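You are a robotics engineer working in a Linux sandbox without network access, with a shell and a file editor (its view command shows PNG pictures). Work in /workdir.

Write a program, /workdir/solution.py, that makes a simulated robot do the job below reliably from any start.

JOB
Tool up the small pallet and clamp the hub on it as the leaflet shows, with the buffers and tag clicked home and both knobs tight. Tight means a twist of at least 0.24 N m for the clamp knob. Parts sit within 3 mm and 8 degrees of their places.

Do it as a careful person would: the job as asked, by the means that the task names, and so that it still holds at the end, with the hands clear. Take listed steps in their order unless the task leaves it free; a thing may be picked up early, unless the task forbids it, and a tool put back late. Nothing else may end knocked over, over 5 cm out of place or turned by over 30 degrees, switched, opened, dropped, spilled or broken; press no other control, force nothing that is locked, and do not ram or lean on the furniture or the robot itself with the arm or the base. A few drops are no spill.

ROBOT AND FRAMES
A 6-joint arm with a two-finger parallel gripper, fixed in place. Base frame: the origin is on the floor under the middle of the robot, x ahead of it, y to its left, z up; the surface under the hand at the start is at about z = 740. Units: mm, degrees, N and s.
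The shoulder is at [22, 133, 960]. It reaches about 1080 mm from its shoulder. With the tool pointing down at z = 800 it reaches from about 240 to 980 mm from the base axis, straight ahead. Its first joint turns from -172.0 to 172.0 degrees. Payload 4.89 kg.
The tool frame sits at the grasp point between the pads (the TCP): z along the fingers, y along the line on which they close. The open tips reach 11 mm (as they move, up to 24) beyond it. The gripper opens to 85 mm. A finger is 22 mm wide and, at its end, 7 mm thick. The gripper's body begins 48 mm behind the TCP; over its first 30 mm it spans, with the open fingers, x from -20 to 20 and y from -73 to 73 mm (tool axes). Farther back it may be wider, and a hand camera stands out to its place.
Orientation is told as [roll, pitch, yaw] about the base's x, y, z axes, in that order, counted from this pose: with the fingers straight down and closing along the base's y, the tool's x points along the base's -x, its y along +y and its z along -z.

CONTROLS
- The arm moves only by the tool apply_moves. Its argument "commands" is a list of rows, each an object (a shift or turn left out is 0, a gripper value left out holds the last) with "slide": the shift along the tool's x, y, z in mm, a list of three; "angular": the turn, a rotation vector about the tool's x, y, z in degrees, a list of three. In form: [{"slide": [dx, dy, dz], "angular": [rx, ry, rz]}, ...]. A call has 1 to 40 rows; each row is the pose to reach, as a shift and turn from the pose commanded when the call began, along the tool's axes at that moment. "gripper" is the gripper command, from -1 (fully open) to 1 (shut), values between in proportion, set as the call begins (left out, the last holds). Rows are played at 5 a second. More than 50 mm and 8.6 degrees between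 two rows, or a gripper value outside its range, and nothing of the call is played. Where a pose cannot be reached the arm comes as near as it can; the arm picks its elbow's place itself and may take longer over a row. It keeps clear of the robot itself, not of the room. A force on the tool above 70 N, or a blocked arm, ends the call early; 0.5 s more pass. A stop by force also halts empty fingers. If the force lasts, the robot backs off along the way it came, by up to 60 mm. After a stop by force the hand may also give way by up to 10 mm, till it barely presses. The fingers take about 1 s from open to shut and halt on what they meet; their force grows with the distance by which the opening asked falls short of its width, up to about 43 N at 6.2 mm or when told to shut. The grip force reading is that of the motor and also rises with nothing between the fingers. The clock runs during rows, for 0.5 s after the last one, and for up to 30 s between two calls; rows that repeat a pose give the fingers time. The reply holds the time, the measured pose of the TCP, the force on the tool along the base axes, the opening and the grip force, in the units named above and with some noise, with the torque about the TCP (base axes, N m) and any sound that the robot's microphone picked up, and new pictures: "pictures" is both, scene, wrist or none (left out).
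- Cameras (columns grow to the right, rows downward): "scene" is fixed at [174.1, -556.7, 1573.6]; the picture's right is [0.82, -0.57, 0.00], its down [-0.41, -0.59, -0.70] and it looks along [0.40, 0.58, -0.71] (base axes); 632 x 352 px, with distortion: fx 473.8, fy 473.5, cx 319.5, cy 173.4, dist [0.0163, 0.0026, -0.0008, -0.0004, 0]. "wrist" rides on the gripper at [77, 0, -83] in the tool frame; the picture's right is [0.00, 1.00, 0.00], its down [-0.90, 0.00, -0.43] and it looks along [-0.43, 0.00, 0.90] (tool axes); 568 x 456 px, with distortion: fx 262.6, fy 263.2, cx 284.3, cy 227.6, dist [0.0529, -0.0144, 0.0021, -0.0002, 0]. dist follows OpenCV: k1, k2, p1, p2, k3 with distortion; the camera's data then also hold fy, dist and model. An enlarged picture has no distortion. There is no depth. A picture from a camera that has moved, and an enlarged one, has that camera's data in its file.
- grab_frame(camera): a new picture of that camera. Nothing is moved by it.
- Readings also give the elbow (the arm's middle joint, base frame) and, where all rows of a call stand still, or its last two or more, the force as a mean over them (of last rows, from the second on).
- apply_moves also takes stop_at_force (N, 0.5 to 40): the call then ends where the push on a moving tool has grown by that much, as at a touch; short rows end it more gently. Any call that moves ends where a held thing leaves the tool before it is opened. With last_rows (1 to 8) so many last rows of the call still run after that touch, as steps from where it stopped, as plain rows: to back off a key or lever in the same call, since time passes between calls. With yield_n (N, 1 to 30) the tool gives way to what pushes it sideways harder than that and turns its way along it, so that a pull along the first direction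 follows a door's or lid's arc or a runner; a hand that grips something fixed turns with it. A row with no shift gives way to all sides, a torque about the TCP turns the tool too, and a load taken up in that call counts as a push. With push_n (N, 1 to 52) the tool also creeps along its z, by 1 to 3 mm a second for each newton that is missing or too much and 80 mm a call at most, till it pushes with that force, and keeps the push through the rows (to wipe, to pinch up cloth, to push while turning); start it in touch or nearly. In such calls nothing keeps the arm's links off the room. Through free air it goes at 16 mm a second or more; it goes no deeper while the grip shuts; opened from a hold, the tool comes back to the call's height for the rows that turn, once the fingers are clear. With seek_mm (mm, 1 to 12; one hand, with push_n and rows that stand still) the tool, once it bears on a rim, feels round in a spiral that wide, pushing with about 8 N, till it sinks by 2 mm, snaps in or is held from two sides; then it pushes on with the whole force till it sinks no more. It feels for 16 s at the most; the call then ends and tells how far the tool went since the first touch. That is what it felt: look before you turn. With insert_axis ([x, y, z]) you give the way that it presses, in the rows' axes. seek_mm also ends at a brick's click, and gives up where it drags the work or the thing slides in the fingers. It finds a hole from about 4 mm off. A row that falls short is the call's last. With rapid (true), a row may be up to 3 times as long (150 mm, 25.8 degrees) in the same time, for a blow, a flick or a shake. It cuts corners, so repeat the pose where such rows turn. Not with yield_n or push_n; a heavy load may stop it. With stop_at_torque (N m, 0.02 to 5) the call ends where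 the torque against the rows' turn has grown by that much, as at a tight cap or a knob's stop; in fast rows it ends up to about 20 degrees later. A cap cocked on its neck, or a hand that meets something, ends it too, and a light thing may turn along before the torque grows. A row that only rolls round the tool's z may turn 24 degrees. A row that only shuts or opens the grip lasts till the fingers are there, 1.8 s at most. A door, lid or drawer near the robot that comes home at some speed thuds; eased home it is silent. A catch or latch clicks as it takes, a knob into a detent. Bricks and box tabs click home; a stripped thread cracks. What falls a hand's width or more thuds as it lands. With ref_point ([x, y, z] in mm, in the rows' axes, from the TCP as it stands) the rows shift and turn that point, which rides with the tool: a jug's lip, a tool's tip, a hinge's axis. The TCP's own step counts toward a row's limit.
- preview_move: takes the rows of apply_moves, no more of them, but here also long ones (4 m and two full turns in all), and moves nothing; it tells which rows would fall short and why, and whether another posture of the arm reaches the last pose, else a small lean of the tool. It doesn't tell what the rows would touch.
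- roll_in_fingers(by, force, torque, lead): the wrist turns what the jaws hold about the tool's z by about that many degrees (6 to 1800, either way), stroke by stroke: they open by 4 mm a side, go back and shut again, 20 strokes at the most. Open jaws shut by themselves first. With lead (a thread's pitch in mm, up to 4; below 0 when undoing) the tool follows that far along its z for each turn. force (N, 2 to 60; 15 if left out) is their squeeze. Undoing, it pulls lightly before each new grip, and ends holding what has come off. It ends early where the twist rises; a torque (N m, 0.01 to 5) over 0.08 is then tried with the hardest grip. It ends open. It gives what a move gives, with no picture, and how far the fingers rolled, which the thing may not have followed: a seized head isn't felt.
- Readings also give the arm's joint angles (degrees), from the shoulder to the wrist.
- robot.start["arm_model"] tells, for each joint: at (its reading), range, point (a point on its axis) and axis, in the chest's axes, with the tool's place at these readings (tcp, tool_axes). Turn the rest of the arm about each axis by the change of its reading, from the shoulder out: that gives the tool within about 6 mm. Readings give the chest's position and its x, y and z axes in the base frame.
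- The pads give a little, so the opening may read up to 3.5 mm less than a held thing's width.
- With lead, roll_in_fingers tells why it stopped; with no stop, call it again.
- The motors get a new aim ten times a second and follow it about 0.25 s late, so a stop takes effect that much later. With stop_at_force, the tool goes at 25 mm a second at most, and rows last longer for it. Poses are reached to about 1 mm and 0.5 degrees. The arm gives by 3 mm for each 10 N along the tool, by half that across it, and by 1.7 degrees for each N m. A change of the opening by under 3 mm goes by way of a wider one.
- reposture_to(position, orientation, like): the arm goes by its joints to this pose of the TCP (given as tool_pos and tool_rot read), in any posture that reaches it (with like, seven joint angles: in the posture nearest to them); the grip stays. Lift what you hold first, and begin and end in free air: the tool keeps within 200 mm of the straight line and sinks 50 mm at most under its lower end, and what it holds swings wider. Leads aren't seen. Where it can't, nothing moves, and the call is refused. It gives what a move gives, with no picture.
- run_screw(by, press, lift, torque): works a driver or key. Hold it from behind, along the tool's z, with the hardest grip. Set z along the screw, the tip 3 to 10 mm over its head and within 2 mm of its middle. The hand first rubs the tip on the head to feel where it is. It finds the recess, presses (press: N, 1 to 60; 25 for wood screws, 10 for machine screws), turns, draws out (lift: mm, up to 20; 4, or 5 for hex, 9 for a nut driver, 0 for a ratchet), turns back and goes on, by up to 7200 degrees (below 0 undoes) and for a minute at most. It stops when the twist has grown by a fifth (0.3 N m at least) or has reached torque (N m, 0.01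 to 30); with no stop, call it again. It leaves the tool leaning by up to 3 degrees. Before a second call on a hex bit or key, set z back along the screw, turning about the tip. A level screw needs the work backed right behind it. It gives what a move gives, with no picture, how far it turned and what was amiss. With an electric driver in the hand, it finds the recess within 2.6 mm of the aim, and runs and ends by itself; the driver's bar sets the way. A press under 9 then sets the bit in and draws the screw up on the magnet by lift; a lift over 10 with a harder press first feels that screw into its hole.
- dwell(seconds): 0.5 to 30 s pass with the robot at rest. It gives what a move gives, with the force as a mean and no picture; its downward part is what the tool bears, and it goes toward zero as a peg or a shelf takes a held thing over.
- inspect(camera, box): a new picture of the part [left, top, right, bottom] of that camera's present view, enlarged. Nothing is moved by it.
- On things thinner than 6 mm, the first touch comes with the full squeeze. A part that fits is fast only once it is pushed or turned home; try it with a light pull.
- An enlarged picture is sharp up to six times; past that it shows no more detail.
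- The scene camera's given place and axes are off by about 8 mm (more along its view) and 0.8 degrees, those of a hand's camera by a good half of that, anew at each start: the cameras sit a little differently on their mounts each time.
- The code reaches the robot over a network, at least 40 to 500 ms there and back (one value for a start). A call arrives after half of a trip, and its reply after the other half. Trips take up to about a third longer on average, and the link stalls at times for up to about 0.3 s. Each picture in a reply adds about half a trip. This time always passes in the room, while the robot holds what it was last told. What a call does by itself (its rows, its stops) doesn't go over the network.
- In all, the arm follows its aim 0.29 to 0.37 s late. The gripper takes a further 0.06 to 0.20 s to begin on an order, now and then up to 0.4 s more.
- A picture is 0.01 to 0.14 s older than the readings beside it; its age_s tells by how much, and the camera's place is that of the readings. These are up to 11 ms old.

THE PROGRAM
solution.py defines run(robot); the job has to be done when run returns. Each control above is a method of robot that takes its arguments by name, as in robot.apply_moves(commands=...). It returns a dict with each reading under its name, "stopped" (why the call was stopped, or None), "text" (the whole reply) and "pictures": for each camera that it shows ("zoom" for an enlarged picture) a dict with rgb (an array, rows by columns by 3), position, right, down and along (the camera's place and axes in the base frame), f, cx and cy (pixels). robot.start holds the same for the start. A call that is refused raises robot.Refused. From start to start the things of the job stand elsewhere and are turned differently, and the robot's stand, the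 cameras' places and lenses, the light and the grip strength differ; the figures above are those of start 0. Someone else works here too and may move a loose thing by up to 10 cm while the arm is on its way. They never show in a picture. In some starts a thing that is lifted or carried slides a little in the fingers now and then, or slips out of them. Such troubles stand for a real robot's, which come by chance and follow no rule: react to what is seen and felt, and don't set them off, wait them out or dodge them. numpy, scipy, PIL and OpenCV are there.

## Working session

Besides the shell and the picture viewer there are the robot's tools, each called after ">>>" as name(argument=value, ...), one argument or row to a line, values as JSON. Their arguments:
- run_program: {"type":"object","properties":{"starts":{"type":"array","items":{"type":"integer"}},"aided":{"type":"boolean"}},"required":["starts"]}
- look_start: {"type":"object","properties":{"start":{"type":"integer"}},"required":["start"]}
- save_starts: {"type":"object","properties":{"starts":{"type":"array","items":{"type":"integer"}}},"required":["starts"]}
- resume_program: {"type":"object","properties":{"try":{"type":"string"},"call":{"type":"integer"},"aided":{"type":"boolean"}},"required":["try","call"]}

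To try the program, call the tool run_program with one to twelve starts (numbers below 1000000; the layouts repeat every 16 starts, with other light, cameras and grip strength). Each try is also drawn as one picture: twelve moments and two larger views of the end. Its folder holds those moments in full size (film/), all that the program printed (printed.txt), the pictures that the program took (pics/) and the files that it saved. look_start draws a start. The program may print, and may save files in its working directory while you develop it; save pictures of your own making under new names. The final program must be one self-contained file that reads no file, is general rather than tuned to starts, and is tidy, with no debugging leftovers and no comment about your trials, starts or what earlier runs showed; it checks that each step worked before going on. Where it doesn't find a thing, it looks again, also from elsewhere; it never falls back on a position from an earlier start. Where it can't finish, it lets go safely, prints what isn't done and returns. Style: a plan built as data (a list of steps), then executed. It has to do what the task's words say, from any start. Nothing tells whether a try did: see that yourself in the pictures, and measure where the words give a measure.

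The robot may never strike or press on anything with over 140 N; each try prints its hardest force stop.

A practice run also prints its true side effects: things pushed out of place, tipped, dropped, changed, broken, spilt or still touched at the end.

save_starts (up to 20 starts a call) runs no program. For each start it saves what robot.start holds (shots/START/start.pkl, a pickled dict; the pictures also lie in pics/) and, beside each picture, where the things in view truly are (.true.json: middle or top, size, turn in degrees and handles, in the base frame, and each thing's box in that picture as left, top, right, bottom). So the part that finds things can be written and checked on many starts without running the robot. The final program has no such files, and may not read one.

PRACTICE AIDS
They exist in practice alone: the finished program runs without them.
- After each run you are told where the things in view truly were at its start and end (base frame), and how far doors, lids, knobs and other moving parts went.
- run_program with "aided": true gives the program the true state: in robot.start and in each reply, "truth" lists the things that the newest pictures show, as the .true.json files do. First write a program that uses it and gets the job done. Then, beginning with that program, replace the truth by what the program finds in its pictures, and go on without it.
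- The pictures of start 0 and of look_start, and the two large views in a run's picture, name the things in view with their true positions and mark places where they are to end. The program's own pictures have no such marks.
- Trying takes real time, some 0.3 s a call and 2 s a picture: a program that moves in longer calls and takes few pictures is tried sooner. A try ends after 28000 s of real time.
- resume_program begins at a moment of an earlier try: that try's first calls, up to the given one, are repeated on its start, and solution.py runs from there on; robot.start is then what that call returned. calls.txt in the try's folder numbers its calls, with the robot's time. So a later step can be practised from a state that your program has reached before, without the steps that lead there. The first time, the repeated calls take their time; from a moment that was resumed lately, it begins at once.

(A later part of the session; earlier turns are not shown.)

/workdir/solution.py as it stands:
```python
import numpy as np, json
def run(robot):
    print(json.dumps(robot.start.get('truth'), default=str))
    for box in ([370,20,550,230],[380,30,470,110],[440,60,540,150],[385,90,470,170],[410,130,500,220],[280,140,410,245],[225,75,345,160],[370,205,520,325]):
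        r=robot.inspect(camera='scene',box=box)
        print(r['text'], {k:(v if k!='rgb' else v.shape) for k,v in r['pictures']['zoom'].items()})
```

View /workdir/pics/z.png

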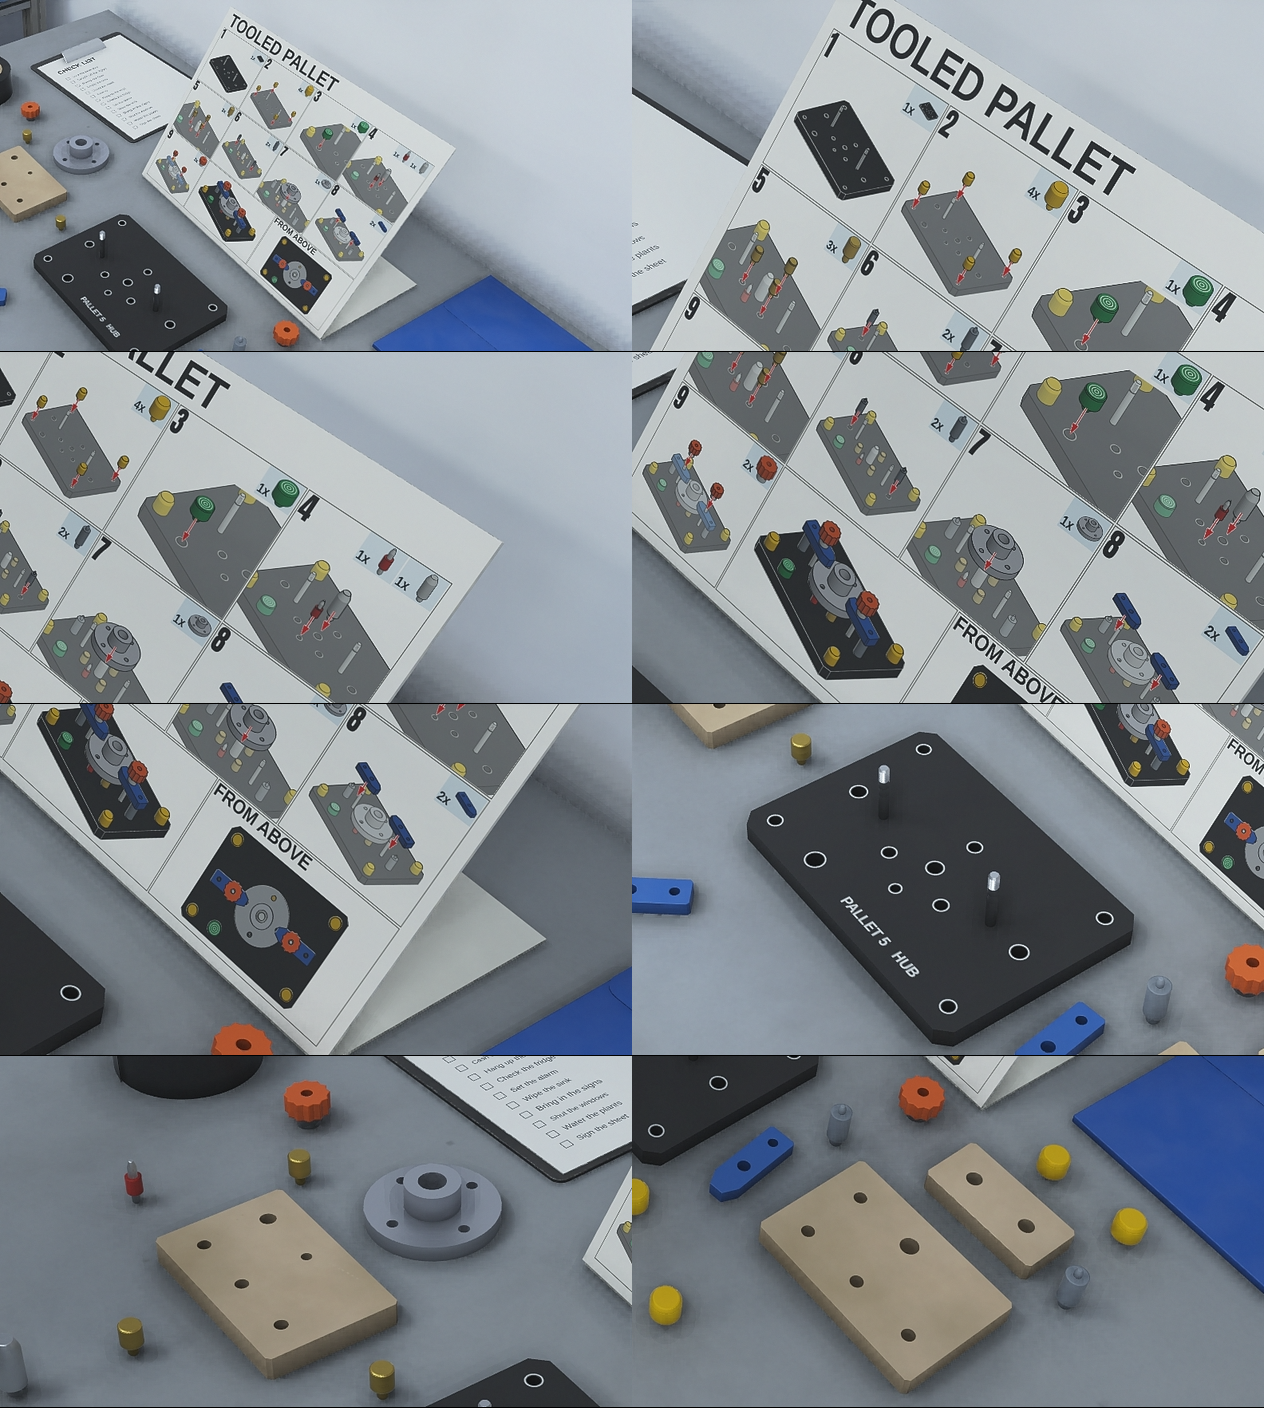

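View /workdir/runs/003_start0/film.png

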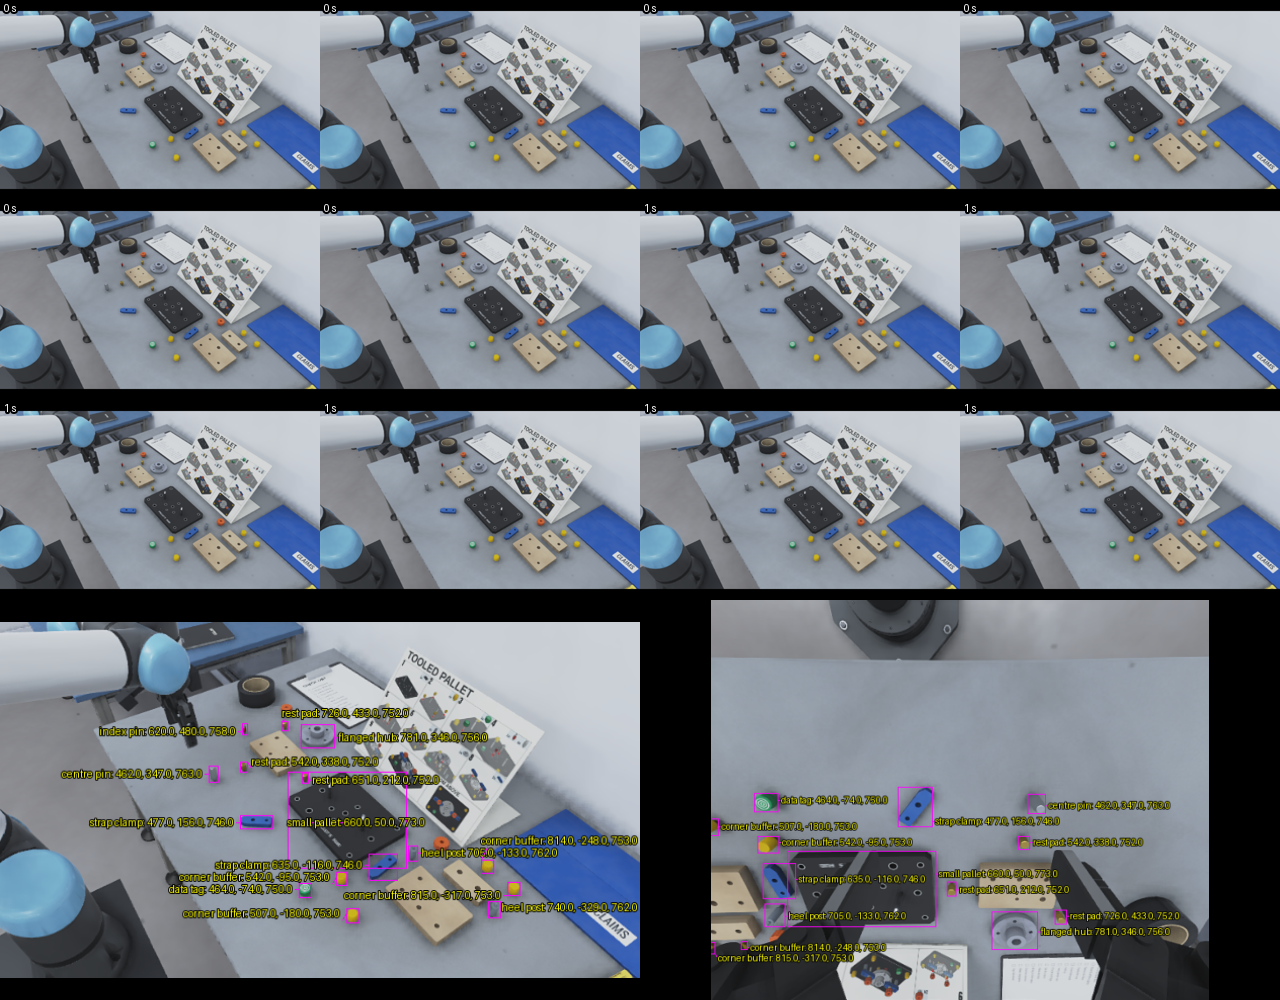

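```bash
cd /workdir; python3 -c "
import json,pickle,numpy as np
for i in range(16):
    T={}
    L=[]
    for c in ('scene','wrist'):
        for t in json.load(open(f'shots/{i}/pics/000_{c}.true.json'))['things']:
            k=(t['name'],tuple(t['centre']))
            T[k]=t
    d=pickle.load(open(f'shots/{i}/start.pkl','rb'))
    w=d['pictures']['wrist'];s=d['pictures']['scene']
    print(i,len(T),d['tool_pos'],d['tool_rot'],d['chest position'],np.round(w['position']-d['tool_pos'],1),w['along'],w['f'],w['rgb'].shape,s['position'],s['f'],s['rgb'].shape)
    print('    ',[(t['centre'],t['yaw'],t['size'],t['foot_top_z']) for t in T.values() if 'pallet' in t['name']], 'odd',[(t['name'],t['centre'],t['tilt'],t['foot_top_z']) for t in T.values() if t['tilt'] or t['foot_top_z'][0]!=740], set((t['name'],tuple(t['size'])) for t in T.values()).__len__())
    C=np.array([t['centre'] for t in T.values()]);print('    ',C.min(0),C.max(0),np.hypot(C[:,0],C[:,1]).max())
"
mkdir -p dev; cat > dev/base.py <<'E'
import numpy as np, json, pickle
from scipy.spatial.transform import Rotation as Rot
R0=np.diag([-1.,1,-1])
def rot(rpy): return Rot.from_euler('xyz',rpy,degrees=True).as_matrix()@R0
class A:
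    def __init__(s,robot):
        s.r=robot; s.last=robot.start; s.log=[]
    def rec(s,r,tag=''):
        if 'tool_pos' in r: s.last=r
        return r
    @property
    def p(s): return np.array(s.last['tool_pos'])
    @property
    def R(s): return rot(s.last['tool_rot'])
    def go(s,p,rpy=None,step=40,**kw):
        R=s.R
        d=R.T@(np.array(p,float)-s.p)
        w=np.zeros(3) if rpy is None else Rot.from_matrix(R.T@rot(rpy)).as_rotvec(degrees=True)
        n=int(max(1,np.ceil(np.linalg.norm(d)/step),np.ceil(np.linalg.norm(w)/8)))
        rows=[dict(slide=list(d*k/n),angular=list(w*k/n)) for k in range(1,n+1)]
        rows+= [rows[-1]]*kw.pop('hold',1)
        r=s.rec(s.r.apply_moves(commands=rows,**kw))
        print('go',np.round(p,1),rpy,'->',r['tool_pos'],r['tool_rot'],r['wrist_force'],r['opening'],r['stopped'])
        return r
    def zoom(s,box,cam='wrist',tag=''):
        r=s.r.inspect(camera=cam,box=[int(b) for b in box])
        return r['pictures']['zoom']
    def frame(s,cam='wrist'):
        r=s.r.grab_frame(camera=cam); return r['pictures'][cam]
def proj(pic,P):
    d=np.atleast_2d(P)-pic['position']
    z=d@pic['along']
    return np.c_[pic['cx']+pic['f']*(d@pic['right'])/z,pic['cy']+pic['f']*(d@pic['down'])/z]
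E
cat dev/base.py > solution.py; cat >> solution.py <<'E'
def run(robot):
    a=A(robot)
    r=a.go([720,50,1030],[0,-30,0],pictures='both'); print(r['text']); print(r.keys())
    r=robot.grab_frame(camera='wrist'); print(r['text'],r.keys())
    for y in (60,150,240):
        for x in (100,220,340):
            a.zoom([x,y,x+130,y+104])
    r=robot.inspect(camera='wrist',box=[0,0,568,456]); print(r['text'],r.keys())
    a.go([700,50,950],[0,25,0],pictures='both')
    a.zoom([114,90,454,360])
E
```

```text
0 16 [380.9, 231.5, 1007.8] [0.0, 0.0, 0.0] [-0.1, -0.1, 960.1] [-77.5  -0.4  83.6] [ 0.4292 -0.0018 -0.9032] 262.6 (456, 568, 3) [ 174.1 -556.7 1573.6] 473.8 (352, 632, 3)
     [([660.0, 50.0, 773.0], -90.0, [250.0, 175.0, 65.0], [740.0, 805.0])] odd [] 9
     [ 462. -329.  746.] [815. 480. 773.] 874.4792736251671
1 16 [502.9, -259.3, 999.6] [0.0, 0.0, 0.0] [-0.0, -0.1, 960.0] [-76.    0.5  83.4] [ 4.285e-01 -5.000e-04 -9.036e-01] 262.6 (456, 568, 3) [  43.9  722.6 1469.4] 387.7 (352, 632, 3)
     [([665.0, 149.0, 773.0], -87.0, [250.0, 175.0, 65.0], [740.0, 805.0])] odd [] 9
     [ 422. -323.  746.] [826. 570. 773.] 984.6684721265325
2 16 [620.8, -72.2, 1090.8] [0.0, 0.0, 0.0] [-0.0, 0.1, 960.1] [-76.9  -0.7  83.6] [ 0.4303  0.0023 -0.9027] 262.6 (456, 568, 3) [ 308.3  257.6 1809.8] 396.3 (352, 632, 3)
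     [([478.0, 186.0, 773.0], 171.0, [250.0, 175.0, 65.0], [740.0, 805.0])] odd [] 9
     [ 478. -196.  746.] [784. 654. 773.] 947.2365068978286
3 16 [536.0, 163.6, 1004.6] [0.2, 0.1, 0.0] [-0.1, -0.1, 960.1] [-76.2  -0.9  83.7] [ 0.4303  0.0036 -0.9027] 262.6 (456, 568, 3) [ 112.9  344.3 1841.9] 452.8 (352, 632, 3)
     [([578.0, 498.0, 773.0], -45.0, [250.0, 175.0, 65.0], [740.0, 805.0])] odd [] 9
     [232. 152. 746.] [985. 857. 773.] 1032.6301370771628
4 16 [584.0, -11.3, 1003.8] [0.0, 0.0, 0.0] [0.0, 0.1, 960.1] [-77.4  -0.2  83.7] [ 4.301e-01 -1.000e-04 -9.028e-01] 262.6 (456, 568, 3) [  88.9  791.4 1959.3] 473.8 (352, 632, 3)
     [([559.0, 252.0, 773.0], -80.0, [250.0, 175.0, 65.0], [740.0, 805.0])] odd [] 9
     [ 462. -192.  746.] [811. 669. 773.] 962.2478890597786
5 16 [431.0, 194.2, 1023.5] [0.0, 0.0, 0.0] [-0.0, 0.1, 960.0] [-76.1  -0.2  83.4] [ 4.294e-01 -6.000e-04 -9.031e-01] 262.6 (456, 568, 3) [ 386.3  574.4 1803.7] 358.0 (352, 632, 3)
     [([710.0, 300.0, 773.0], -90.0, [250.0, 175.0, 65.0], [740.0, 805.0])] odd [] 9
     [ 448. -161.  746.] [930. 705. 773.] 1092.8174595969813
6 16 [560.7, -6.0, 1026.1] [0.0, 0.0, 0.0] [-0.0, -0.0, 960.0] [-76.5  -0.5  83.2] [ 4.306e-01 -2.000e-04 -9.026e-01] 262.6 (456, 568, 3) [ 406.6  365.5 1814.4] 433.6 (352, 632, 3)
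     [([656.0, 210.0, 773.0], -3.0, [250.0, 175.0, 65.0], [740.0, 805.0])] odd [] 9
     [ 487. -206.  746.] [919. 627. 773.] 1042.6015538066304
7 16 [625.1, 154.6, 999.8] [0.0, 0.0, 0.0] [0.1, -0.1, 960.0] [-76.2  -0.4  83.4] [ 4.299e-01  1.000e-04 -9.029e-01] 262.6 (456, 568, 3) [ 342.9  328.9 1870.1] 388.9 (352, 632, 3)
     [([640.0, 303.0, 773.0], -12.0, [250.0, 175.0, 65.0], [740.0, 805.0])] odd [] 9
     [ 517. -142.  746.] [830. 737. 773.] 1073.1118301463273
8 16 [503.7, 209.8, 1090.0] [0.0, 0.0, 0.0] [0.1, -0.1, 959.9] [-76.3   0.3  83.6] [ 0.4308  0.001  -0.9024] 262.6 (456, 568, 3) [  61.7  994.3 1750.2] 473.8 (352, 632, 3)
     [([661.0, 147.0, 773.0], 91.0, [250.0, 175.0, 65.0], [740.0, 805.0])] odd [] 9
     [ 484. -316.  746.] [842. 548. 773.] 928.065191675671
9 16 [391.0, 208.4, 1088.0] [0.0, -0.1, 0.0] [0.0, -0.1, 959.8] [-77.3  -0.6  83.2] [ 4.314e-01  1.000e-04 -9.021e-01] 262.6 (456, 568, 3) [ 469.9  260.7 1833.2] 445.1 (352, 632, 3)
     [([670.0, 355.0, 773.0], -2.0, [250.0, 175.0, 65.0], [740.0, 805.0])] odd [] 9
     [488. -48. 746.] [839. 807. 773.] 1085.0276494172856
10 16 [438.1, -234.8, 1020.7] [0.0, 0.0, 0.0] [-0.1, -0.1, 960.0] [-75.3  -0.8  80.8] [ 0.4291 -0.001  -0.9033] 262.6 (456, 568, 3) [ 453.5  -65.7 1819.1] 473.8 (352, 632, 3)
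     [([660.0, 200.0, 773.0], -90.0, [250.0, 175.0, 65.0], [740.0, 805.0])] odd [] 9
     [ 468. -211.  746.] [788. 659. 773.] 934.7898159479488
11 16 [385.5, 258.7, 1088.7] [0.0, 0.0, 0.0] [-0.0, -0.0, 960.0] [-77.4   0.3  83.5] [ 4.301e-01  7.000e-04 -9.028e-01] 262.6 (456, 568, 3) [ 350.4  550.  1857.2] 447.7 (352, 632, 3)
     [([660.0, 350.0, 773.0], -90.0, [250.0, 175.0, 65.0], [740.0, 805.0])] odd [] 9
     [427. -78. 746.] [783. 745. 773.] 1040.9096982927963
12 16 [594.5, -135.0, 1063.1] [0.0, 0.0, 0.0] [-0.0, -0.1, 960.0] [-77.1  -0.8  83.5] [ 4.303e-01  5.000e-04 -9.027e-01] 262.6 (456, 568, 3) [ 435.4  160.7 1861.3] 400.2 (352, 632, 3)
     [([710.0, 200.0, 773.0], -90.0, [250.0, 175.0, 65.0], [740.0, 805.0])] odd [] 9
     [ 490. -216.  746.] [885. 630. 773.] 1019.8548916390017
13 16 [535.3, 34.2, 1089.0] [0.0, 0.0, 0.0] [0.1, -0.1, 960.0] [-76.    0.1  83.4] [ 0.4311  0.0016 -0.9022] 262.6 (456, 568, 3) [ 301.5  142.9 1875. ] 458.7 (352, 632, 3)
     [([686.0, 229.0, 773.0], -97.0, [250.0, 175.0, 65.0], [740.0, 805.0])] odd [] 9
     [ 417. -177.  746.] [831. 694. 773.] 1059.8287597531971
14 16 [270.7, 359.8, 1066.5] [0.0, 0.0, 0.1] [-0.0, 0.0, 960.0] [-77.1   0.2  83.4] [ 4.317e-01  9.000e-04 -9.020e-01] 262.6 (456, 568, 3) [ 347.7   78.8 1871.2] 473.8 (352, 632, 3)
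     [([610.0, 137.0, 773.0], -124.0, [250.0, 175.0, 65.0], [740.0, 805.0])] odd [('corner buffer', [663.0, -56.0, 761.0], 0, [748.0, 775.0])] 9
     [ 441. -305.  746.] [813. 551. 773.] 944.3992799658415
15 16 [546.3, 161.7, 1053.7] [0.0, 0.0, 0.0] [0.1, -0.1, 959.9] [-77.6   0.   83.8] [ 0.4307  0.0016 -0.9025] 262.6 (456, 568, 3) [ 209.9  298.6 1879.2] 455.2 (352, 632, 3)
     [([665.0, 269.0, 773.0], -92.0, [250.0, 175.0, 65.0], [740.0, 805.0])] odd [] 9
     [ 415. -151.  746.] [841. 758. 773.] 1041.6376529292709
```

>>> run_program(
  starts=[0],
)

```text
start 0: the program ran to its end; ended at 7 s after 14 calls; force stops 0; side effects: none; picture: runs/004_start0/film.png
truly, at the start (base frame, mm): small pallet middle [660.0, 50.0, 773.0], turned -90.0 degrees; rest pad middle [542.0, 338.0, 752.0], turned -16.0 degrees; rest pad middle [726.0, 433.0, 752.0], turned -16.0 degrees; rest pad middle [651.0, 212.0, 752.0], turned 65.0 degrees; centre pin middle [462.0, 347.0, 763.0], turned 121.0 degrees; index pin middle [620.0, 480.0, 758.0], turned 41.0 degrees; heel post middle [740.0, -329.0, 762.0], turned 27.0 degrees; strap clamp middle [477.0, 156.0, 746.0], turned -38.0 degrees; heel post middle [705.0, -133.0, 762.0], turned 60.0 degrees; strap clamp middle [635.0, -116.0, 746.0], turned 7.0 degrees; flanged hub middle [781.0, 346.0, 756.0], turned -86.0 degrees; corner buffer middle [542.0, -95.0, 753.0], turned 65.0 degrees; corner buffer middle [815.0, -317.0, 753.0], turned -98.0 degrees; corner buffer middle [507.0, -180.0, 753.0], turned -40.0 degrees; corner buffer middle [814.0, -248.0, 753.0], turned -20.0 degrees; data tag middle [464.0, -74.0, 750.0], turned -127.0 degrees
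truly, at the end (base frame, mm): small pallet middle [660.0, 50.0, 773.0], turned -90.0 degrees; rest pad middle [542.0, 338.0, 752.0], turned -16.0 degrees; rest pad middle [726.0, 433.0, 752.0], turned -16.0 degrees; rest pad middle [651.0, 212.0, 752.0], turned 65.0 degrees; centre pin middle [462.0, 347.0, 763.0], turned 121.0 degrees; index pin middle [620.0, 480.0, 758.0], turned 41.0 degrees; heel post middle [740.0, -329.0, 762.0], turned 27.0 degrees; strap clamp middle [477.0, 156.0, 746.0], turned -38.0 degrees; heel post middle [705.0, -133.0, 762.0], turned 60.0 degrees; strap clamp middle [635.0, -116.0, 746.0], turned 7.0 degrees; flanged hub middle [781.0, 346.0, 756.0], turned -86.0 degrees; corner buffer middle [542.0, -95.0, 753.0], turned 65.0 degrees; corner buffer middle [815.0, -317.0, 753.0], turned -98.0 degrees; corner buffer middle [507.0, -180.0, 753.0], turned -40.0 degrees; corner buffer middle [814.0, -248.0, 753.0], turned -20.0 degrees; data tag middle [464.0, -74.0, 750.0], turned -127.0 degrees
go [ 720   50 1030] [0, -30, 0] -> [718.4, 48.7, 1030.2] [-0.1, -29.8, 0.2] [-0.1, -0.9, -0.1] 85.1 None
clock: 2.9
tool_pos: [718.4, 48.7, 1030.2]
tool_rot: [-0.1, -29.8, 0.2]
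wrist_force: [-0.1, -0.9, -0.1]
moment: [-0.02, 0.0, 0.0]
opening: 85.1
grasp_force: 0.1
joint angles: [-9.2, 12.3, 0.0, 105.8, 147.6, 85.5, -8.2]
elbow: [151.5, -8.8, 1374.5]
joints allow a turn about the tool's z of: [180.0, -160.0]
chest position: [-0.1, -0.1, 960.1]
chest axes: [[1.0, -0.0001, 0.0], [0.0001, 1.0, 0.0], [0.0, 0.0, 1.0]]
dict_keys(['stopped', 'text', 'clock', 'tool_pos', 'tool_rot', 'wrist_force', 'moment', 'opening', 'grasp_force', 'joint angles', 'elbow', "joints allow a turn about the tool's z of", 'chest position', 'chest axes', 'pictures'])
taken dict_keys(['stopped', 'text', 'taken', 'pictures'])
1.03 times; it has an f, cx and cy of its own dict_keys(['stopped', 'text', '1.03 times; it has an f, cx and cy of its own', 'pictures'])
go [700  50 950] [0, 25, 0] -> [700.5, 51.6, 950.1] [0.0, 24.9, 0.0] [0.0, 0.1, 1.2] 85.1 None
```

```bash
cd /workdir; cat > dev/mont.py <<'E'
import sys,glob
from PIL import Image, ImageDraw
def mont(fs,out,cols=3,scale=1.0):
    ims=[Image.open(f).convert('RGB') for f in fs]
    w=int(max(i.width for i in ims)*scale);h=int(max(i.height for i in ims)*scale)
    W=Image.new('RGB',(w*cols,h*((len(ims)+cols-1)//cols)))
    for i,(im,f) in enumerate(zip(ims,fs)):
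        if scale!=1: im=im.resize((int(im.width*scale),int(im.height*scale)),Image.LANCZOS)
        ImageDraw.Draw(im).text((3,3),f.split('/')[-1],fill=(255,0,255))
        W.paste(im,(w*(i%cols),h*(i//cols)))
    W.save(out)
if __name__=='__main__':
    cols=int(sys.argv[1]);scale=float(sys.argv[2])
    mont(sys.argv[3:],'/workdir/pics/m.png',cols,scale)
E
ls runs/004_start0/pics | grep png; python3 dev/mont.py 4 0.8 runs/004_start0/pics/*{wrist,zoom}.png
```

```text
000_scene.png
000_wrist.png
001_scene.png
001_wrist.png
002_wrist.png
003_zoom.png
004_zoom.png
005_zoom.png
006_zoom.png
007_zoom.png
008_zoom.png
009_zoom.png
010_zoom.png
011_zoom.png
012_zoom.png
013_scene.png
013_wrist.png
014_zoom.png
```

View /workdir/pics/m.png

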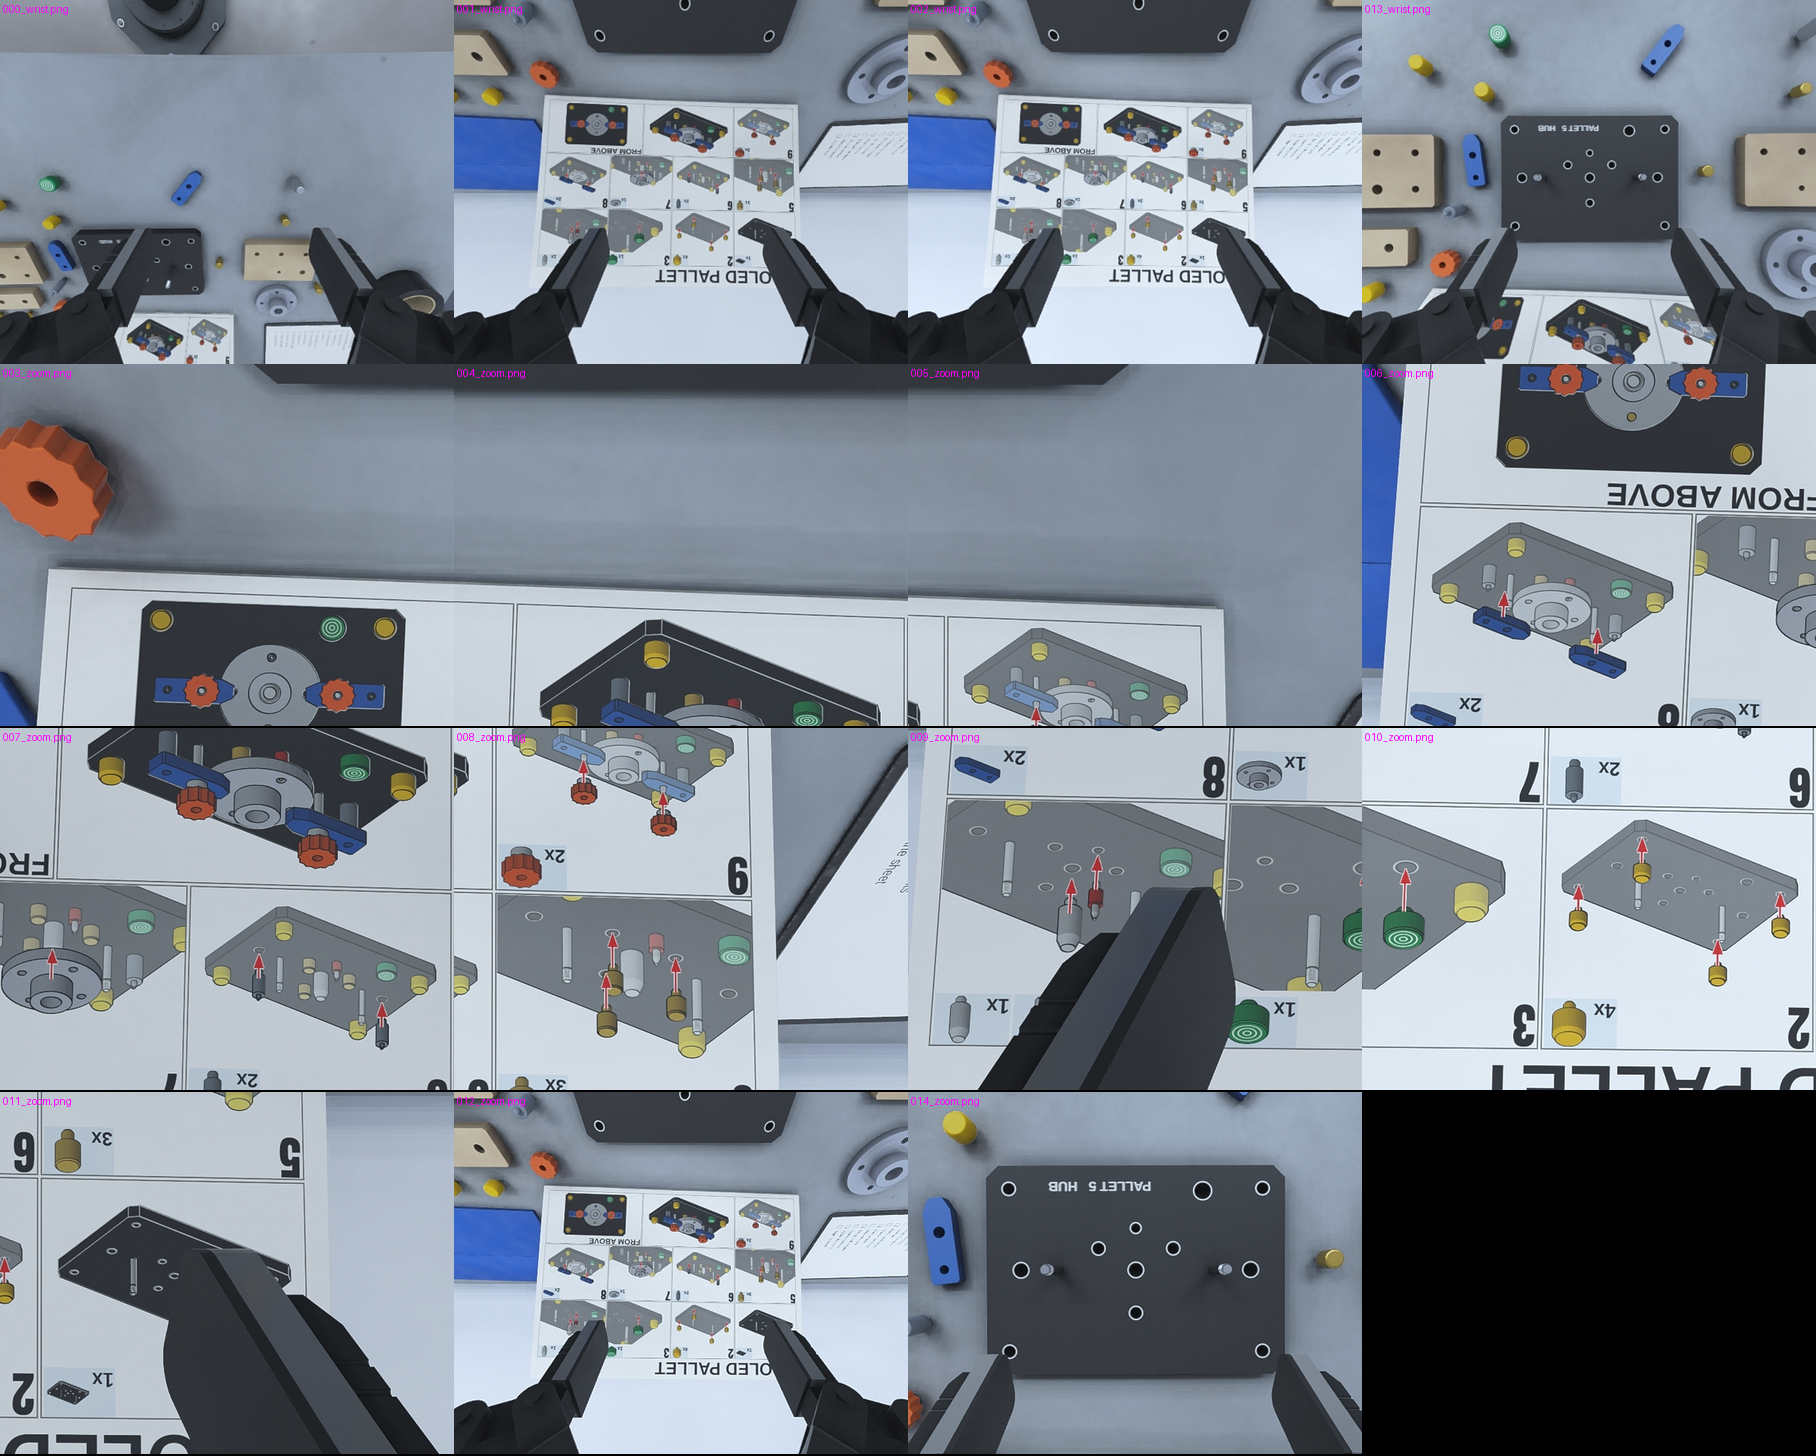

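```bash
cd /workdir; cat >> dev/base.py <<'E'
CAM=np.array([77.,0,-83]); AL=np.array([-.43,0,.903])
def view_pose(target,dist,yaw,tilt,off=0):
    """tool pose whose camera axis hits target from dist; tilt: tool pitch about own y"""
    R=Rot.from_euler('z',yaw,degrees=True).as_matrix()@Rot.from_euler('y',tilt,degrees=True).as_matrix()@R0
    al=Rot.from_euler('y',off,degrees=True).apply(AL)
    p=np.array(target)-R@(CAM+al*dist)
    return p,[0,tilt,yaw]
def zoom_at(a,P,half):
    R=a.R; c=a.p+R@CAM; d=R.T@(np.array(P)-c)
    z=d@AL; u=284.3+262.6*d[1]/z; v=227.6+262.6*(d@np.array([-.903,0,-.43]))/z
    h=max(262.6*half/z,38); w=h*568/456
    return a.zoom([max(0,u-w),max(0,v-h),min(568,u+w),min(456,v+h)])
E
cat dev/base.py > solution.py; cat >> solution.py <<'E'
def run(robot):
    a=A(robot)
    P=[660,50,756]
    def dw(n=2):
        for i in range(n):
            r=a.rec(robot.dwell(seconds=0.5)); print('   dwell',r['tool_pos'],r['tool_rot'],r['wrist_force'],r['moment'],r['chest position'])
    for yaw,tilt,dist in ((0,0,260),(0,25,260),(60,0,260),(120,0,260),(150,15,300),(60,25,220),(-60,0,260),(-120,0,260),(-90,25,320),(0,0,400),(0,-15,300)):
        p,rpy=view_pose(P,dist,yaw,tilt,8)
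        a.go(p,rpy); dw()
        zoom_at(a,P,140)
    parts=dict(centre=[462,347,763],pad=[542,338,752],index=[620,480,758],hub=[781,346,756],strap=[477,156,746],tag=[464,-74,750],buf=[507,-180,753],post=[705,-133,762],knob=[790,-125,752])
    for n,P in parts.items():
        for tilt in (25,-30):
            p,rpy=view_pose(P,190,0,tilt,5)
            a.go([p[0],p[1],950],rpy)
            a.go(p,rpy); dw(1)
            zoom_at(a,P,{'hub':58,'strap':45,'knob':40}.get(n,25))
            a.go([p[0],p[1],950],rpy)
E
```

```text
(no output)
```

>>> run_program(
  starts=[0],
)

```text
start 0: the program ran to its end; ended at 171 s after 134 calls; force stops 0; side effects: none; picture: runs/005_start0/film.png
truly, at the start (base frame, mm): small pallet middle [660.0, 50.0, 773.0], turned -90.0 degrees; rest pad middle [542.0, 338.0, 752.0], turned -16.0 degrees; rest pad middle [726.0, 433.0, 752.0], turned -16.0 degrees; rest pad middle [651.0, 212.0, 752.0], turned 65.0 degrees; centre pin middle [462.0, 347.0, 763.0], turned 121.0 degrees; index pin middle [620.0, 480.0, 758.0], turned 41.0 degrees; heel post middle [740.0, -329.0, 762.0], turned 27.0 degrees; strap clamp middle [477.0, 156.0, 746.0], turned -38.0 degrees; heel post middle [705.0, -133.0, 762.0], turned 60.0 degrees; strap clamp middle [635.0, -116.0, 746.0], turned 7.0 degrees; flanged hub middle [781.0, 346.0, 756.0], turned -86.0 degrees; corner buffer middle [542.0, -95.0, 753.0], turned 65.0 degrees; corner buffer middle [815.0, -317.0, 753.0], turned -98.0 degrees; corner buffer middle [507.0, -180.0, 753.0], turned -40.0 degrees; corner buffer middle [814.0, -248.0, 753.0], turned -20.0 degrees; data tag middle [464.0, -74.0, 750.0], turned -127.0 degrees
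truly, at the end (base frame, mm): small pallet middle [660.0, 50.0, 773.0], turned -90.0 degrees; centre pin middle [462.0, 347.0, 763.0], turned 121.0 degrees; heel post middle [740.0, -329.0, 762.0], turned 27.0 degrees; strap clamp middle [477.0, 156.0, 746.0], turned -38.0 degrees; heel post middle [705.0, -133.0, 762.0], turned 60.0 degrees; strap clamp middle [635.0, -116.0, 746.0], turned 7.0 degrees; flanged hub middle [781.0, 346.0, 756.0], turned -86.0 degrees; corner buffer middle [542.0, -95.0, 753.0], turned 65.0 degrees; corner buffer middle [815.0, -317.0, 753.0], turned -98.0 degrees; corner buffer middle [507.0, -180.0, 753.0], turned -40.0 degrees; corner buffer middle [814.0, -248.0, 753.0], turned -20.0 degrees; data tag middle [464.0, -74.0, 750.0], turned -127.0 degrees; clamp knob middle [770.0, 493.0, 753.0], turned -148.0 degrees; clamp knob middle [777.0, -149.0, 753.0], turned -118.0 degrees; post board middle [755.0, -250.0, 749.0], turned -90.0 degrees; buffer board middle [650.0, -240.0, 749.0], turned -90.0 degrees

go [ 556.7 -180.   834.7] [0, 25, 0] -> [556.2, -178.6, 834.7] [0.4, 25.2, 0.1] [0.1, 0.4, 0.4] 85.1 None
   dwell [556.2, -178.7, 834.9] [0.4, 25.2, 0.1] [-0.5, -0.6, -0.3] [-0.01, -0.02, -0.03] [-0.1, -0.1, 960.1]
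go [ 556.7 -180.   950. ] [0, 25, 0] -> [559.9, -180.9, 950.2] [0.1, 24.8, 0.5] [-0.2, 0.5, 0.3] 85.1 None
go [ 468.6 -180.   950. ] [0, -30, 0] -> [466.4, -179.3, 950.0] [-0.1, -30.0, 0.0] [0.2, -0.5, -0.6] 85.1 None
go [ 468.6 -180.   840.6] [0, -30, 0] -> [468.0, -178.3, 837.9] [0.0, -29.9, 0.0] [-1.6, -0.2, 0.1] 85.1 None
   dwell [468.0, -178.4, 838.1] [-0.1, -29.9, 0.0] [-0.2, -0.5, -1.1] [-0.02, 0.0, 0.02] [-0.1, -0.1, 960.1]
go [ 468.6 -180.   950. ] [0, -30, 0] -> [467.9, -179.5, 952.2] [-0.1, -29.9, 0.0] [0.2, -1.0, -0.5] 85.1 None
go [ 754.7 -133.   950. ] [0, 25, 0] -> [755.1, -134.4, 950.0] [0.0, 24.9, -0.2] [0.0, 1.0, -0.3] 85.1 None
go [ 754.7 -133.   843.7] [0, 25, 0] -> [755.3, -131.1, 845.8] [0.2, 25.1, 0.3] [0.9, 0.4, 0.2] 85.1 None
   dwell [755.2, -131.1, 845.9] [0.2, 25.1, 0.3] [0.3, -0.3, 0.1] [0.02, -0.01, 0.02] [-0.1, -0.1, 960.1]
go [ 754.7 -133.   950. ] [0, 25, 0] -> [756.2, -133.4, 950.0] [0.0, 24.7, -0.1] [-0.1, -0.5, 0.2] 85.1 None
go [ 666.6 -133.   950. ] [0, -30, 0] -> [664.5, -135.0, 950.7] [0.1, -29.9, -0.2] [-0.6, -0.1, 0.2] 85.1 None
go [ 666.6 -133.   849.6] [0, -30, 0] -> [665.7, -132.8, 848.2] [-0.2, -30.1, 0.4] [0.1, 0.1, -0.6] 85.1 None
   dwell [665.6, -132.8, 848.3] [-0.2, -30.1, 0.4] [-0.2, -0.5, -0.1] [0.03, -0.01, 0.0] [-0.1, -0.1, 960.1]
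go [ 666.6 -133.   950. ] [0, -30, 0] -> [668.8, -132.7, 949.8] [-0.1, -30.0, -0.1] [-0.9, -0.3, -0.6] 85.1 None
go [ 839.7 -125.   950. ] [0, 25, 0] -> [832.3, -125.4, 949.7] [-0.1, 23.2, 0.0] [0.4, 0.8, 0.3] 85.1 None
go [ 839.7 -125.   833.7] [0, 25, 0] -> [840.0, -125.2, 831.9] [0.2, 25.0, 0.0] [0.0, -1.9, 0.1] 85.1 None
   dwell [840.1, -125.2, 832.0] [0.2, 25.0, 0.0] [0.3, -0.3, 0.6] [0.01, -0.05, 0.02] [-0.1, -0.1, 960.1]
go [ 839.7 -125.   950. ] [0, 25, 0] -> [838.0, -123.6, 921.5] [0.1, 24.6, 0.0] [1.1, 0.5, 0.2] 85.1 None
go [ 751.6 -125.   950. ] [0, -30, 0] -> [751.0, -126.2, 949.4] [0.0, -30.0, -0.1] [0.4, -0.5, -0.9] 85.1 None
go [ 751.6 -125.   839.6] [0, -30, 0] -> [750.3, -126.0, 839.8] [0.0, -30.0, -0.1] [0.4, -0.3, 0.1] 85.1 None
   dwell [750.3, -126.0, 840.0] [0.0, -30.0, -0.1] [0.1, 0.7, 0.3] [-0.02, 0.0, -0.02] [-0.1, -0.1, 960.1]
go [ 751.6 -125.   950. ] [0, -30, 0] -> [753.0, -123.5, 951.1] [0.0, -29.9, 0.4] [0.7, -0.4, 0.3] 85.1 None
```

```bash
cd /workdir; head -60 runs/005_start0/printed.txt; ls runs/005_start0/pics/*zoom.png | wc -l; python3 dev/mont.py 4 0.8 $(ls runs/005_start0/pics/*zoom.png | head -11); cp pics/m.png pics/m1.png;  python3 dev/mont.py 4 0.8 $(ls runs/005_start0/pics/*zoom.png | tail -18)
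```

```text
go [659.   50.  921.1] [0, 0, 0] -> [659.2, 49.0, 920.0] [0.0, 0.1, 0.0] [0.2, 0.2, -0.3] 85.1 None
   dwell [659.0, 49.4, 920.1] [0.0, 0.0, 0.0] [0.5, -0.3, -0.2] [0.01, 0.02, 0.05] [-0.1, -0.1, 960.1]
   dwell [659.0, 49.4, 920.1] [0.0, 0.0, 0.0] [-0.1, -0.5, -0.2] [0.02, 0.0, 0.0] [-0.1, -0.1, 960.1]
go [728.8  50.  906. ] [0, 25, 0] -> [727.2, 50.7, 906.5] [-0.1, 25.0, 0.0] [0.2, 0.0, 0.0] 85.1 None
   dwell [727.1, 50.7, 906.7] [-0.1, 25.0, 0.0] [0.7, 0.0, 0.3] [0.04, 0.0, 0.0] [-0.1, -0.1, 960.1]
   dwell [727.1, 50.7, 906.6] [-0.1, 25.0, 0.0] [0.0, -1.2, 0.1] [0.01, 0.01, 0.02] [-0.1, -0.1, 960.1]
go [659.5  49.1 921.1] [0, 0, 60] -> [661.1, 49.2, 921.8] [0.0, -0.2, 59.9] [-0.1, 0.3, 0.8] 85.1 None
   dwell [661.1, 49.2, 921.7] [0.0, -0.2, 59.9] [0.6, 0.3, 0.2] [-0.02, -0.01, 0.01] [-0.1, -0.1, 960.1]
   dwell [661.1, 49.2, 921.7] [0.0, -0.2, 59.9] [-0.5, -0.1, 0.0] [-0.01, 0.0, 0.0] [-0.1, -0.1, 960.1]
go [660.5  49.1 921.1] [0, 0, 120] -> [659.9, 48.9, 920.7] [0.0, -0.2, 119.9] [0.1, -0.3, 0.3] 85.1 None
   dwell [659.9, 48.9, 920.7] [0.0, -0.2, 119.9] [0.1, 0.5, 0.0] [0.01, -0.02, -0.02] [-0.1, -0.1, 960.1]
   dwell [659.9, 48.9, 920.7] [0.0, -0.2, 119.9] [-0.4, -0.2, -0.6] [-0.03, 0.01, 0.03] [-0.1, -0.1, 960.1]
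go [625.4  70.  955.7] [0, 15, 150] -> [625.8, 70.5, 955.1] [0.3, 15.2, 150.3] [-0.5, 0.4, 0.3] 85.1 None
   dwell [625.8, 70.4, 955.0] [0.3, 15.1, 150.2] [-0.2, -0.3, -0.4] [-0.02, -0.01, 0.05] [-0.1, -0.1, 960.1]
   dwell [625.8, 70.4, 955.0] [0.3, 15.1, 150.2] [-0.1, -0.7, 0.5] [0.01, 0.03, 0.0] [-0.1, -0.1, 960.1]
go [691.8 105.1 866.4] [0, 25, 60] -> [691.1, 104.5, 867.3] [-0.1, 25.1, 60.1] [0.4, 0.1, 1.0] 85.1 None
   dwell [691.0, 104.5, 867.4] [-0.1, 25.1, 60.1] [-1.0, -0.8, 0.4] [-0.03, 0.06, 0.01] [-0.1, -0.1, 960.1]
   dwell [691.0, 104.5, 867.3] [-0.1, 25.1, 60.1] [0.6, 0.7, -0.1] [0.0, -0.02, 0.01] [-0.1, -0.1, 960.1]
go [659.5  50.9 921.1] [0, 0, -60] -> [660.8, 50.5, 921.1] [0.1, 0.1, -60.2] [0.0, -0.5, 0.3] 85.1 None
   dwell [660.8, 50.5, 921.0] [0.1, 0.1, -60.2] [-0.5, 0.1, -0.6] [0.04, -0.01, 0.02] [-0.1, -0.1, 960.1]
   dwell [660.8, 50.6, 921.0] [0.1, 0.1, -60.2] [0.1, -0.8, -0.2] [0.01, 0.0, 0.0] [-0.1, -0.1, 960.1]
go [660.5  50.9 921.1] [0, 0, -120] -> [660.8, 51.8, 921.3] [0.0, 0.1, -119.9] [0.1, 0.1, -0.3] 85.1 None
   dwell [660.8, 51.7, 921.1] [0.0, 0.1, -119.9] [0.2, 0.6, 0.5] [0.0, 0.02, 0.0] [-0.1, -0.1, 960.1]
   dwell [660.8, 51.7, 921.1] [0.0, 0.1, -119.9] [0.3, -0.7, 0.7] [-0.02, 0.04, -0.01] [-0.1, -0.1, 960.1]
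go [660.  -26.7 965.5] [0, 25, -90] -> [660.1, -27.7, 965.8] [0.1, 25.1, -90.1] [-0.2, -0.6, 0.0] 85.1 None
   dwell [660.1, -27.6, 965.8] [0.0, 25.1, -90.1] [0.6, 0.4, 0.3] [-0.01, 0.01, -0.01] [-0.1, -0.1, 960.1]
   dwell [660.1, -27.6, 965.8] [0.0, 25.1, -90.1] [0.4, 0.0, -0.2] [-0.01, 0.01, 0.01] [-0.1, -0.1, 960.1]
go [ 616.9   50.  1054.6] [0, 0, 0] -> [616.8, 50.9, 1054.6] [0.0, 0.2, 0.1] [-1.2, -0.2, -0.3] 85.1 None
   dwell [616.8, 50.7, 1054.5] [0.0, 0.2, 0.1] [0.6, 0.9, -1.0] [-0.02, -0.02, -0.02] [-0.1, -0.1, 960.1]
   dwell [616.8, 50.7, 1054.6] [0.0, 0.2, 0.1] [0.1, 0.7, 0.0] [0.0, -0.01, 0.01] [-0.1, -0.1, 960.1]
go [594.8  50.  948.9] [0, -15, 0] -> [593.5, 50.0, 951.7] [-0.2, -15.1, 0.1] [0.4, 0.0, 0.7] 85.1 None
   dwell [593.6, 50.0, 951.7] [-0.2, -15.1, 0.1] [-0.2, -0.9, 0.5] [-0.02, 0.0, 0.0] [-0.1, -0.1, 960.1]
   dwell [593.6, 50.0, 951.7] [-0.2, -15.1, 0.1] [0.7, 0.3, 0.1] [0.01, 0.0, 0.0] [-0.1, -0.1, 960.1]
go [511.7 347.  950. ] [0, 25, 0] -> [511.4, 347.5, 947.0] [-0.1, 24.8, 0.0] [-0.3, -0.3, -0.8] 85.1 None
go [511.7 347.  844.7] [0, 25, 0] -> [511.8, 346.0, 841.7] [0.3, 25.1, 0.2] [-0.2, -0.5, 0.2] 85.1 None
   dwell [511.8, 346.1, 841.9] [0.3, 25.0, 0.2] [-0.3, -0.2, 0.4] [0.01, 0.04, 0.01] [-0.1, -0.1, 960.1]
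go [511.7 347.  950. ] [0, 25, 0] -> [511.3, 347.0, 951.0] [-0.1, 25.1, 0.0] [-0.5, 0.3, -0.3] 85.1 None
go [423.6 347.  950. ] [0, -30, 0] -> [425.8, 347.7, 951.1] [0.0, -30.0, -0.2] [-0.1, -0.6, 0.3] 85.1 None
go [423.6 347.  850.6] [0, -30, 0] -> [422.8, 346.5, 850.7] [0.0, -29.9, -0.2] [0.5, -0.3, 0.5] 85.1 None
   dwell [422.8, 346.4, 850.9] [0.0, -29.9, -0.2] [-0.4, 0.4, 0.0] [0.0, -0.03, 0.01] [-0.1, -0.1, 960.1]
go [423.6 347.  950. ] [0, -30, 0] -> [423.6, 347.4, 950.9] [0.0, -30.0, 0.3] [-0.5, -0.3, -0.2] 85.1 None
go [591.7 338.  950. ] [0, 25, 0] -> [591.9, 337.7, 949.6] [-0.2, 25.1, -0.2] [0.5, 0.4, -0.8] 85.1 None
go [591.7 338.  833.7] [0, 25, 0] -> [593.7, 336.9, 832.4] [0.2, 25.0, 0.1] [0.2, -0.2, -0.3] 85.1 None
   dwell [593.7, 336.8, 832.5] [0.2, 24.9, 0.1] [0.5, -0.1, 1.0] [0.02, 0.02, 0.01] [-0.1, -0.1, 960.1]
go [591.7 338.  950. ] [0, 25, 0] -> [590.8, 341.5, 951.9] [0.2, 24.9, 0.1] [-0.4, 0.1, -0.4] 85.1 None
go [503.6 338.  950. ] [0, -30, 0] -> [503.8, 337.2, 949.0] [-0.1, -29.9, 0.0] [-1.1, -0.2, -0.1] 85.1 None
go [503.6 338.  839.6] [0, -30, 0] -> [504.3, 338.9, 839.6] [-0.2, -29.9, 0.0] [-0.1, -0.4, 0.6] 85.1 None
   dwell [504.3, 338.9, 839.6] [-0.2, -29.8, 0.0] [0.5, 0.1, -1.1] [0.01, -0.01, 0.01] [-0.1, -0.1, 960.1]
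go [503.6 338.  950. ] [0, -30, 0] -> [501.1, 337.5, 950.2] [0.0, -30.1, 0.0] [0.2, 0.4, -1.2] 85.1 None
go [669.7 480.  950. ] [0, 25, 0] -> [670.4, 480.5, 950.1] [0.1, 24.9, 0.1] [0.3, -0.2, 0.0] 85.1 None
go [669.7 480.  839.7] [0, 25, 0] -> [668.6, 480.4, 840.6] [0.1, 25.0, 0.2] [0.2, -0.3, -0.2] 85.1 None
   dwell [668.6, 480.4, 840.6] [0.1, 25.0, 0.2] [0.5, 0.5, -0.3] [-0.05, 0.0, 0.02] [-0.1, -0.1, 960.1]
go [669.7 480.  950. ] [0, 25, 0] -> [669.4, 477.5, 949.7] [0.1, 24.9, 0.2] [-0.2, -0.5, -1.7] 85.1 None
go [581.6 480.  950. ] [0, -30, 0] -> [582.3, 481.8, 949.7] [-0.5, -29.8, 0.2] [-0.5, 0.2, 0.5] 85.1 None
go [581.6 480.  845.6] [0, -30, 0] -> [582.7, 480.4, 846.5] [0.3, -30.2, -0.3] [-0.2, 0.4, 0.6] 85.1 None
   dwell [582.7, 480.4, 846.6] [0.3, -30.2, -0.3] [0.3, -0.1, 0.4] [0.0, 0.0, -0.01] [-0.1, -0.1, 960.1]
go [581.6 480.  950. ] [0, -30, 0] -> [581.5, 478.9, 950.6] [-0.1, -30.1, 0.0] [0.1, 0.5, 0.0] 85.1 None
go [830.7 346.  950. ] [0, 25, 0] -> [793.4, 367.3, 946.0] [0.0, 17.0, -0.1] [1.3, -0.1, -0.3] 85.1 None
go [830.7 346.  837.7] [0, 25, 0] -> [797.8, 363.3, 927.5] [0.1, 18.1, -0.1] [-0.3, 0.6, -0.7] 85.1 None
   dwell [797.7, 363.5, 927.4] [0.1, 18.1, -0.1] [-0.5, 0.0, -0.1] [0.01, 0.03, 0.02] [-0.1, -0.1, 960.1]
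29
```

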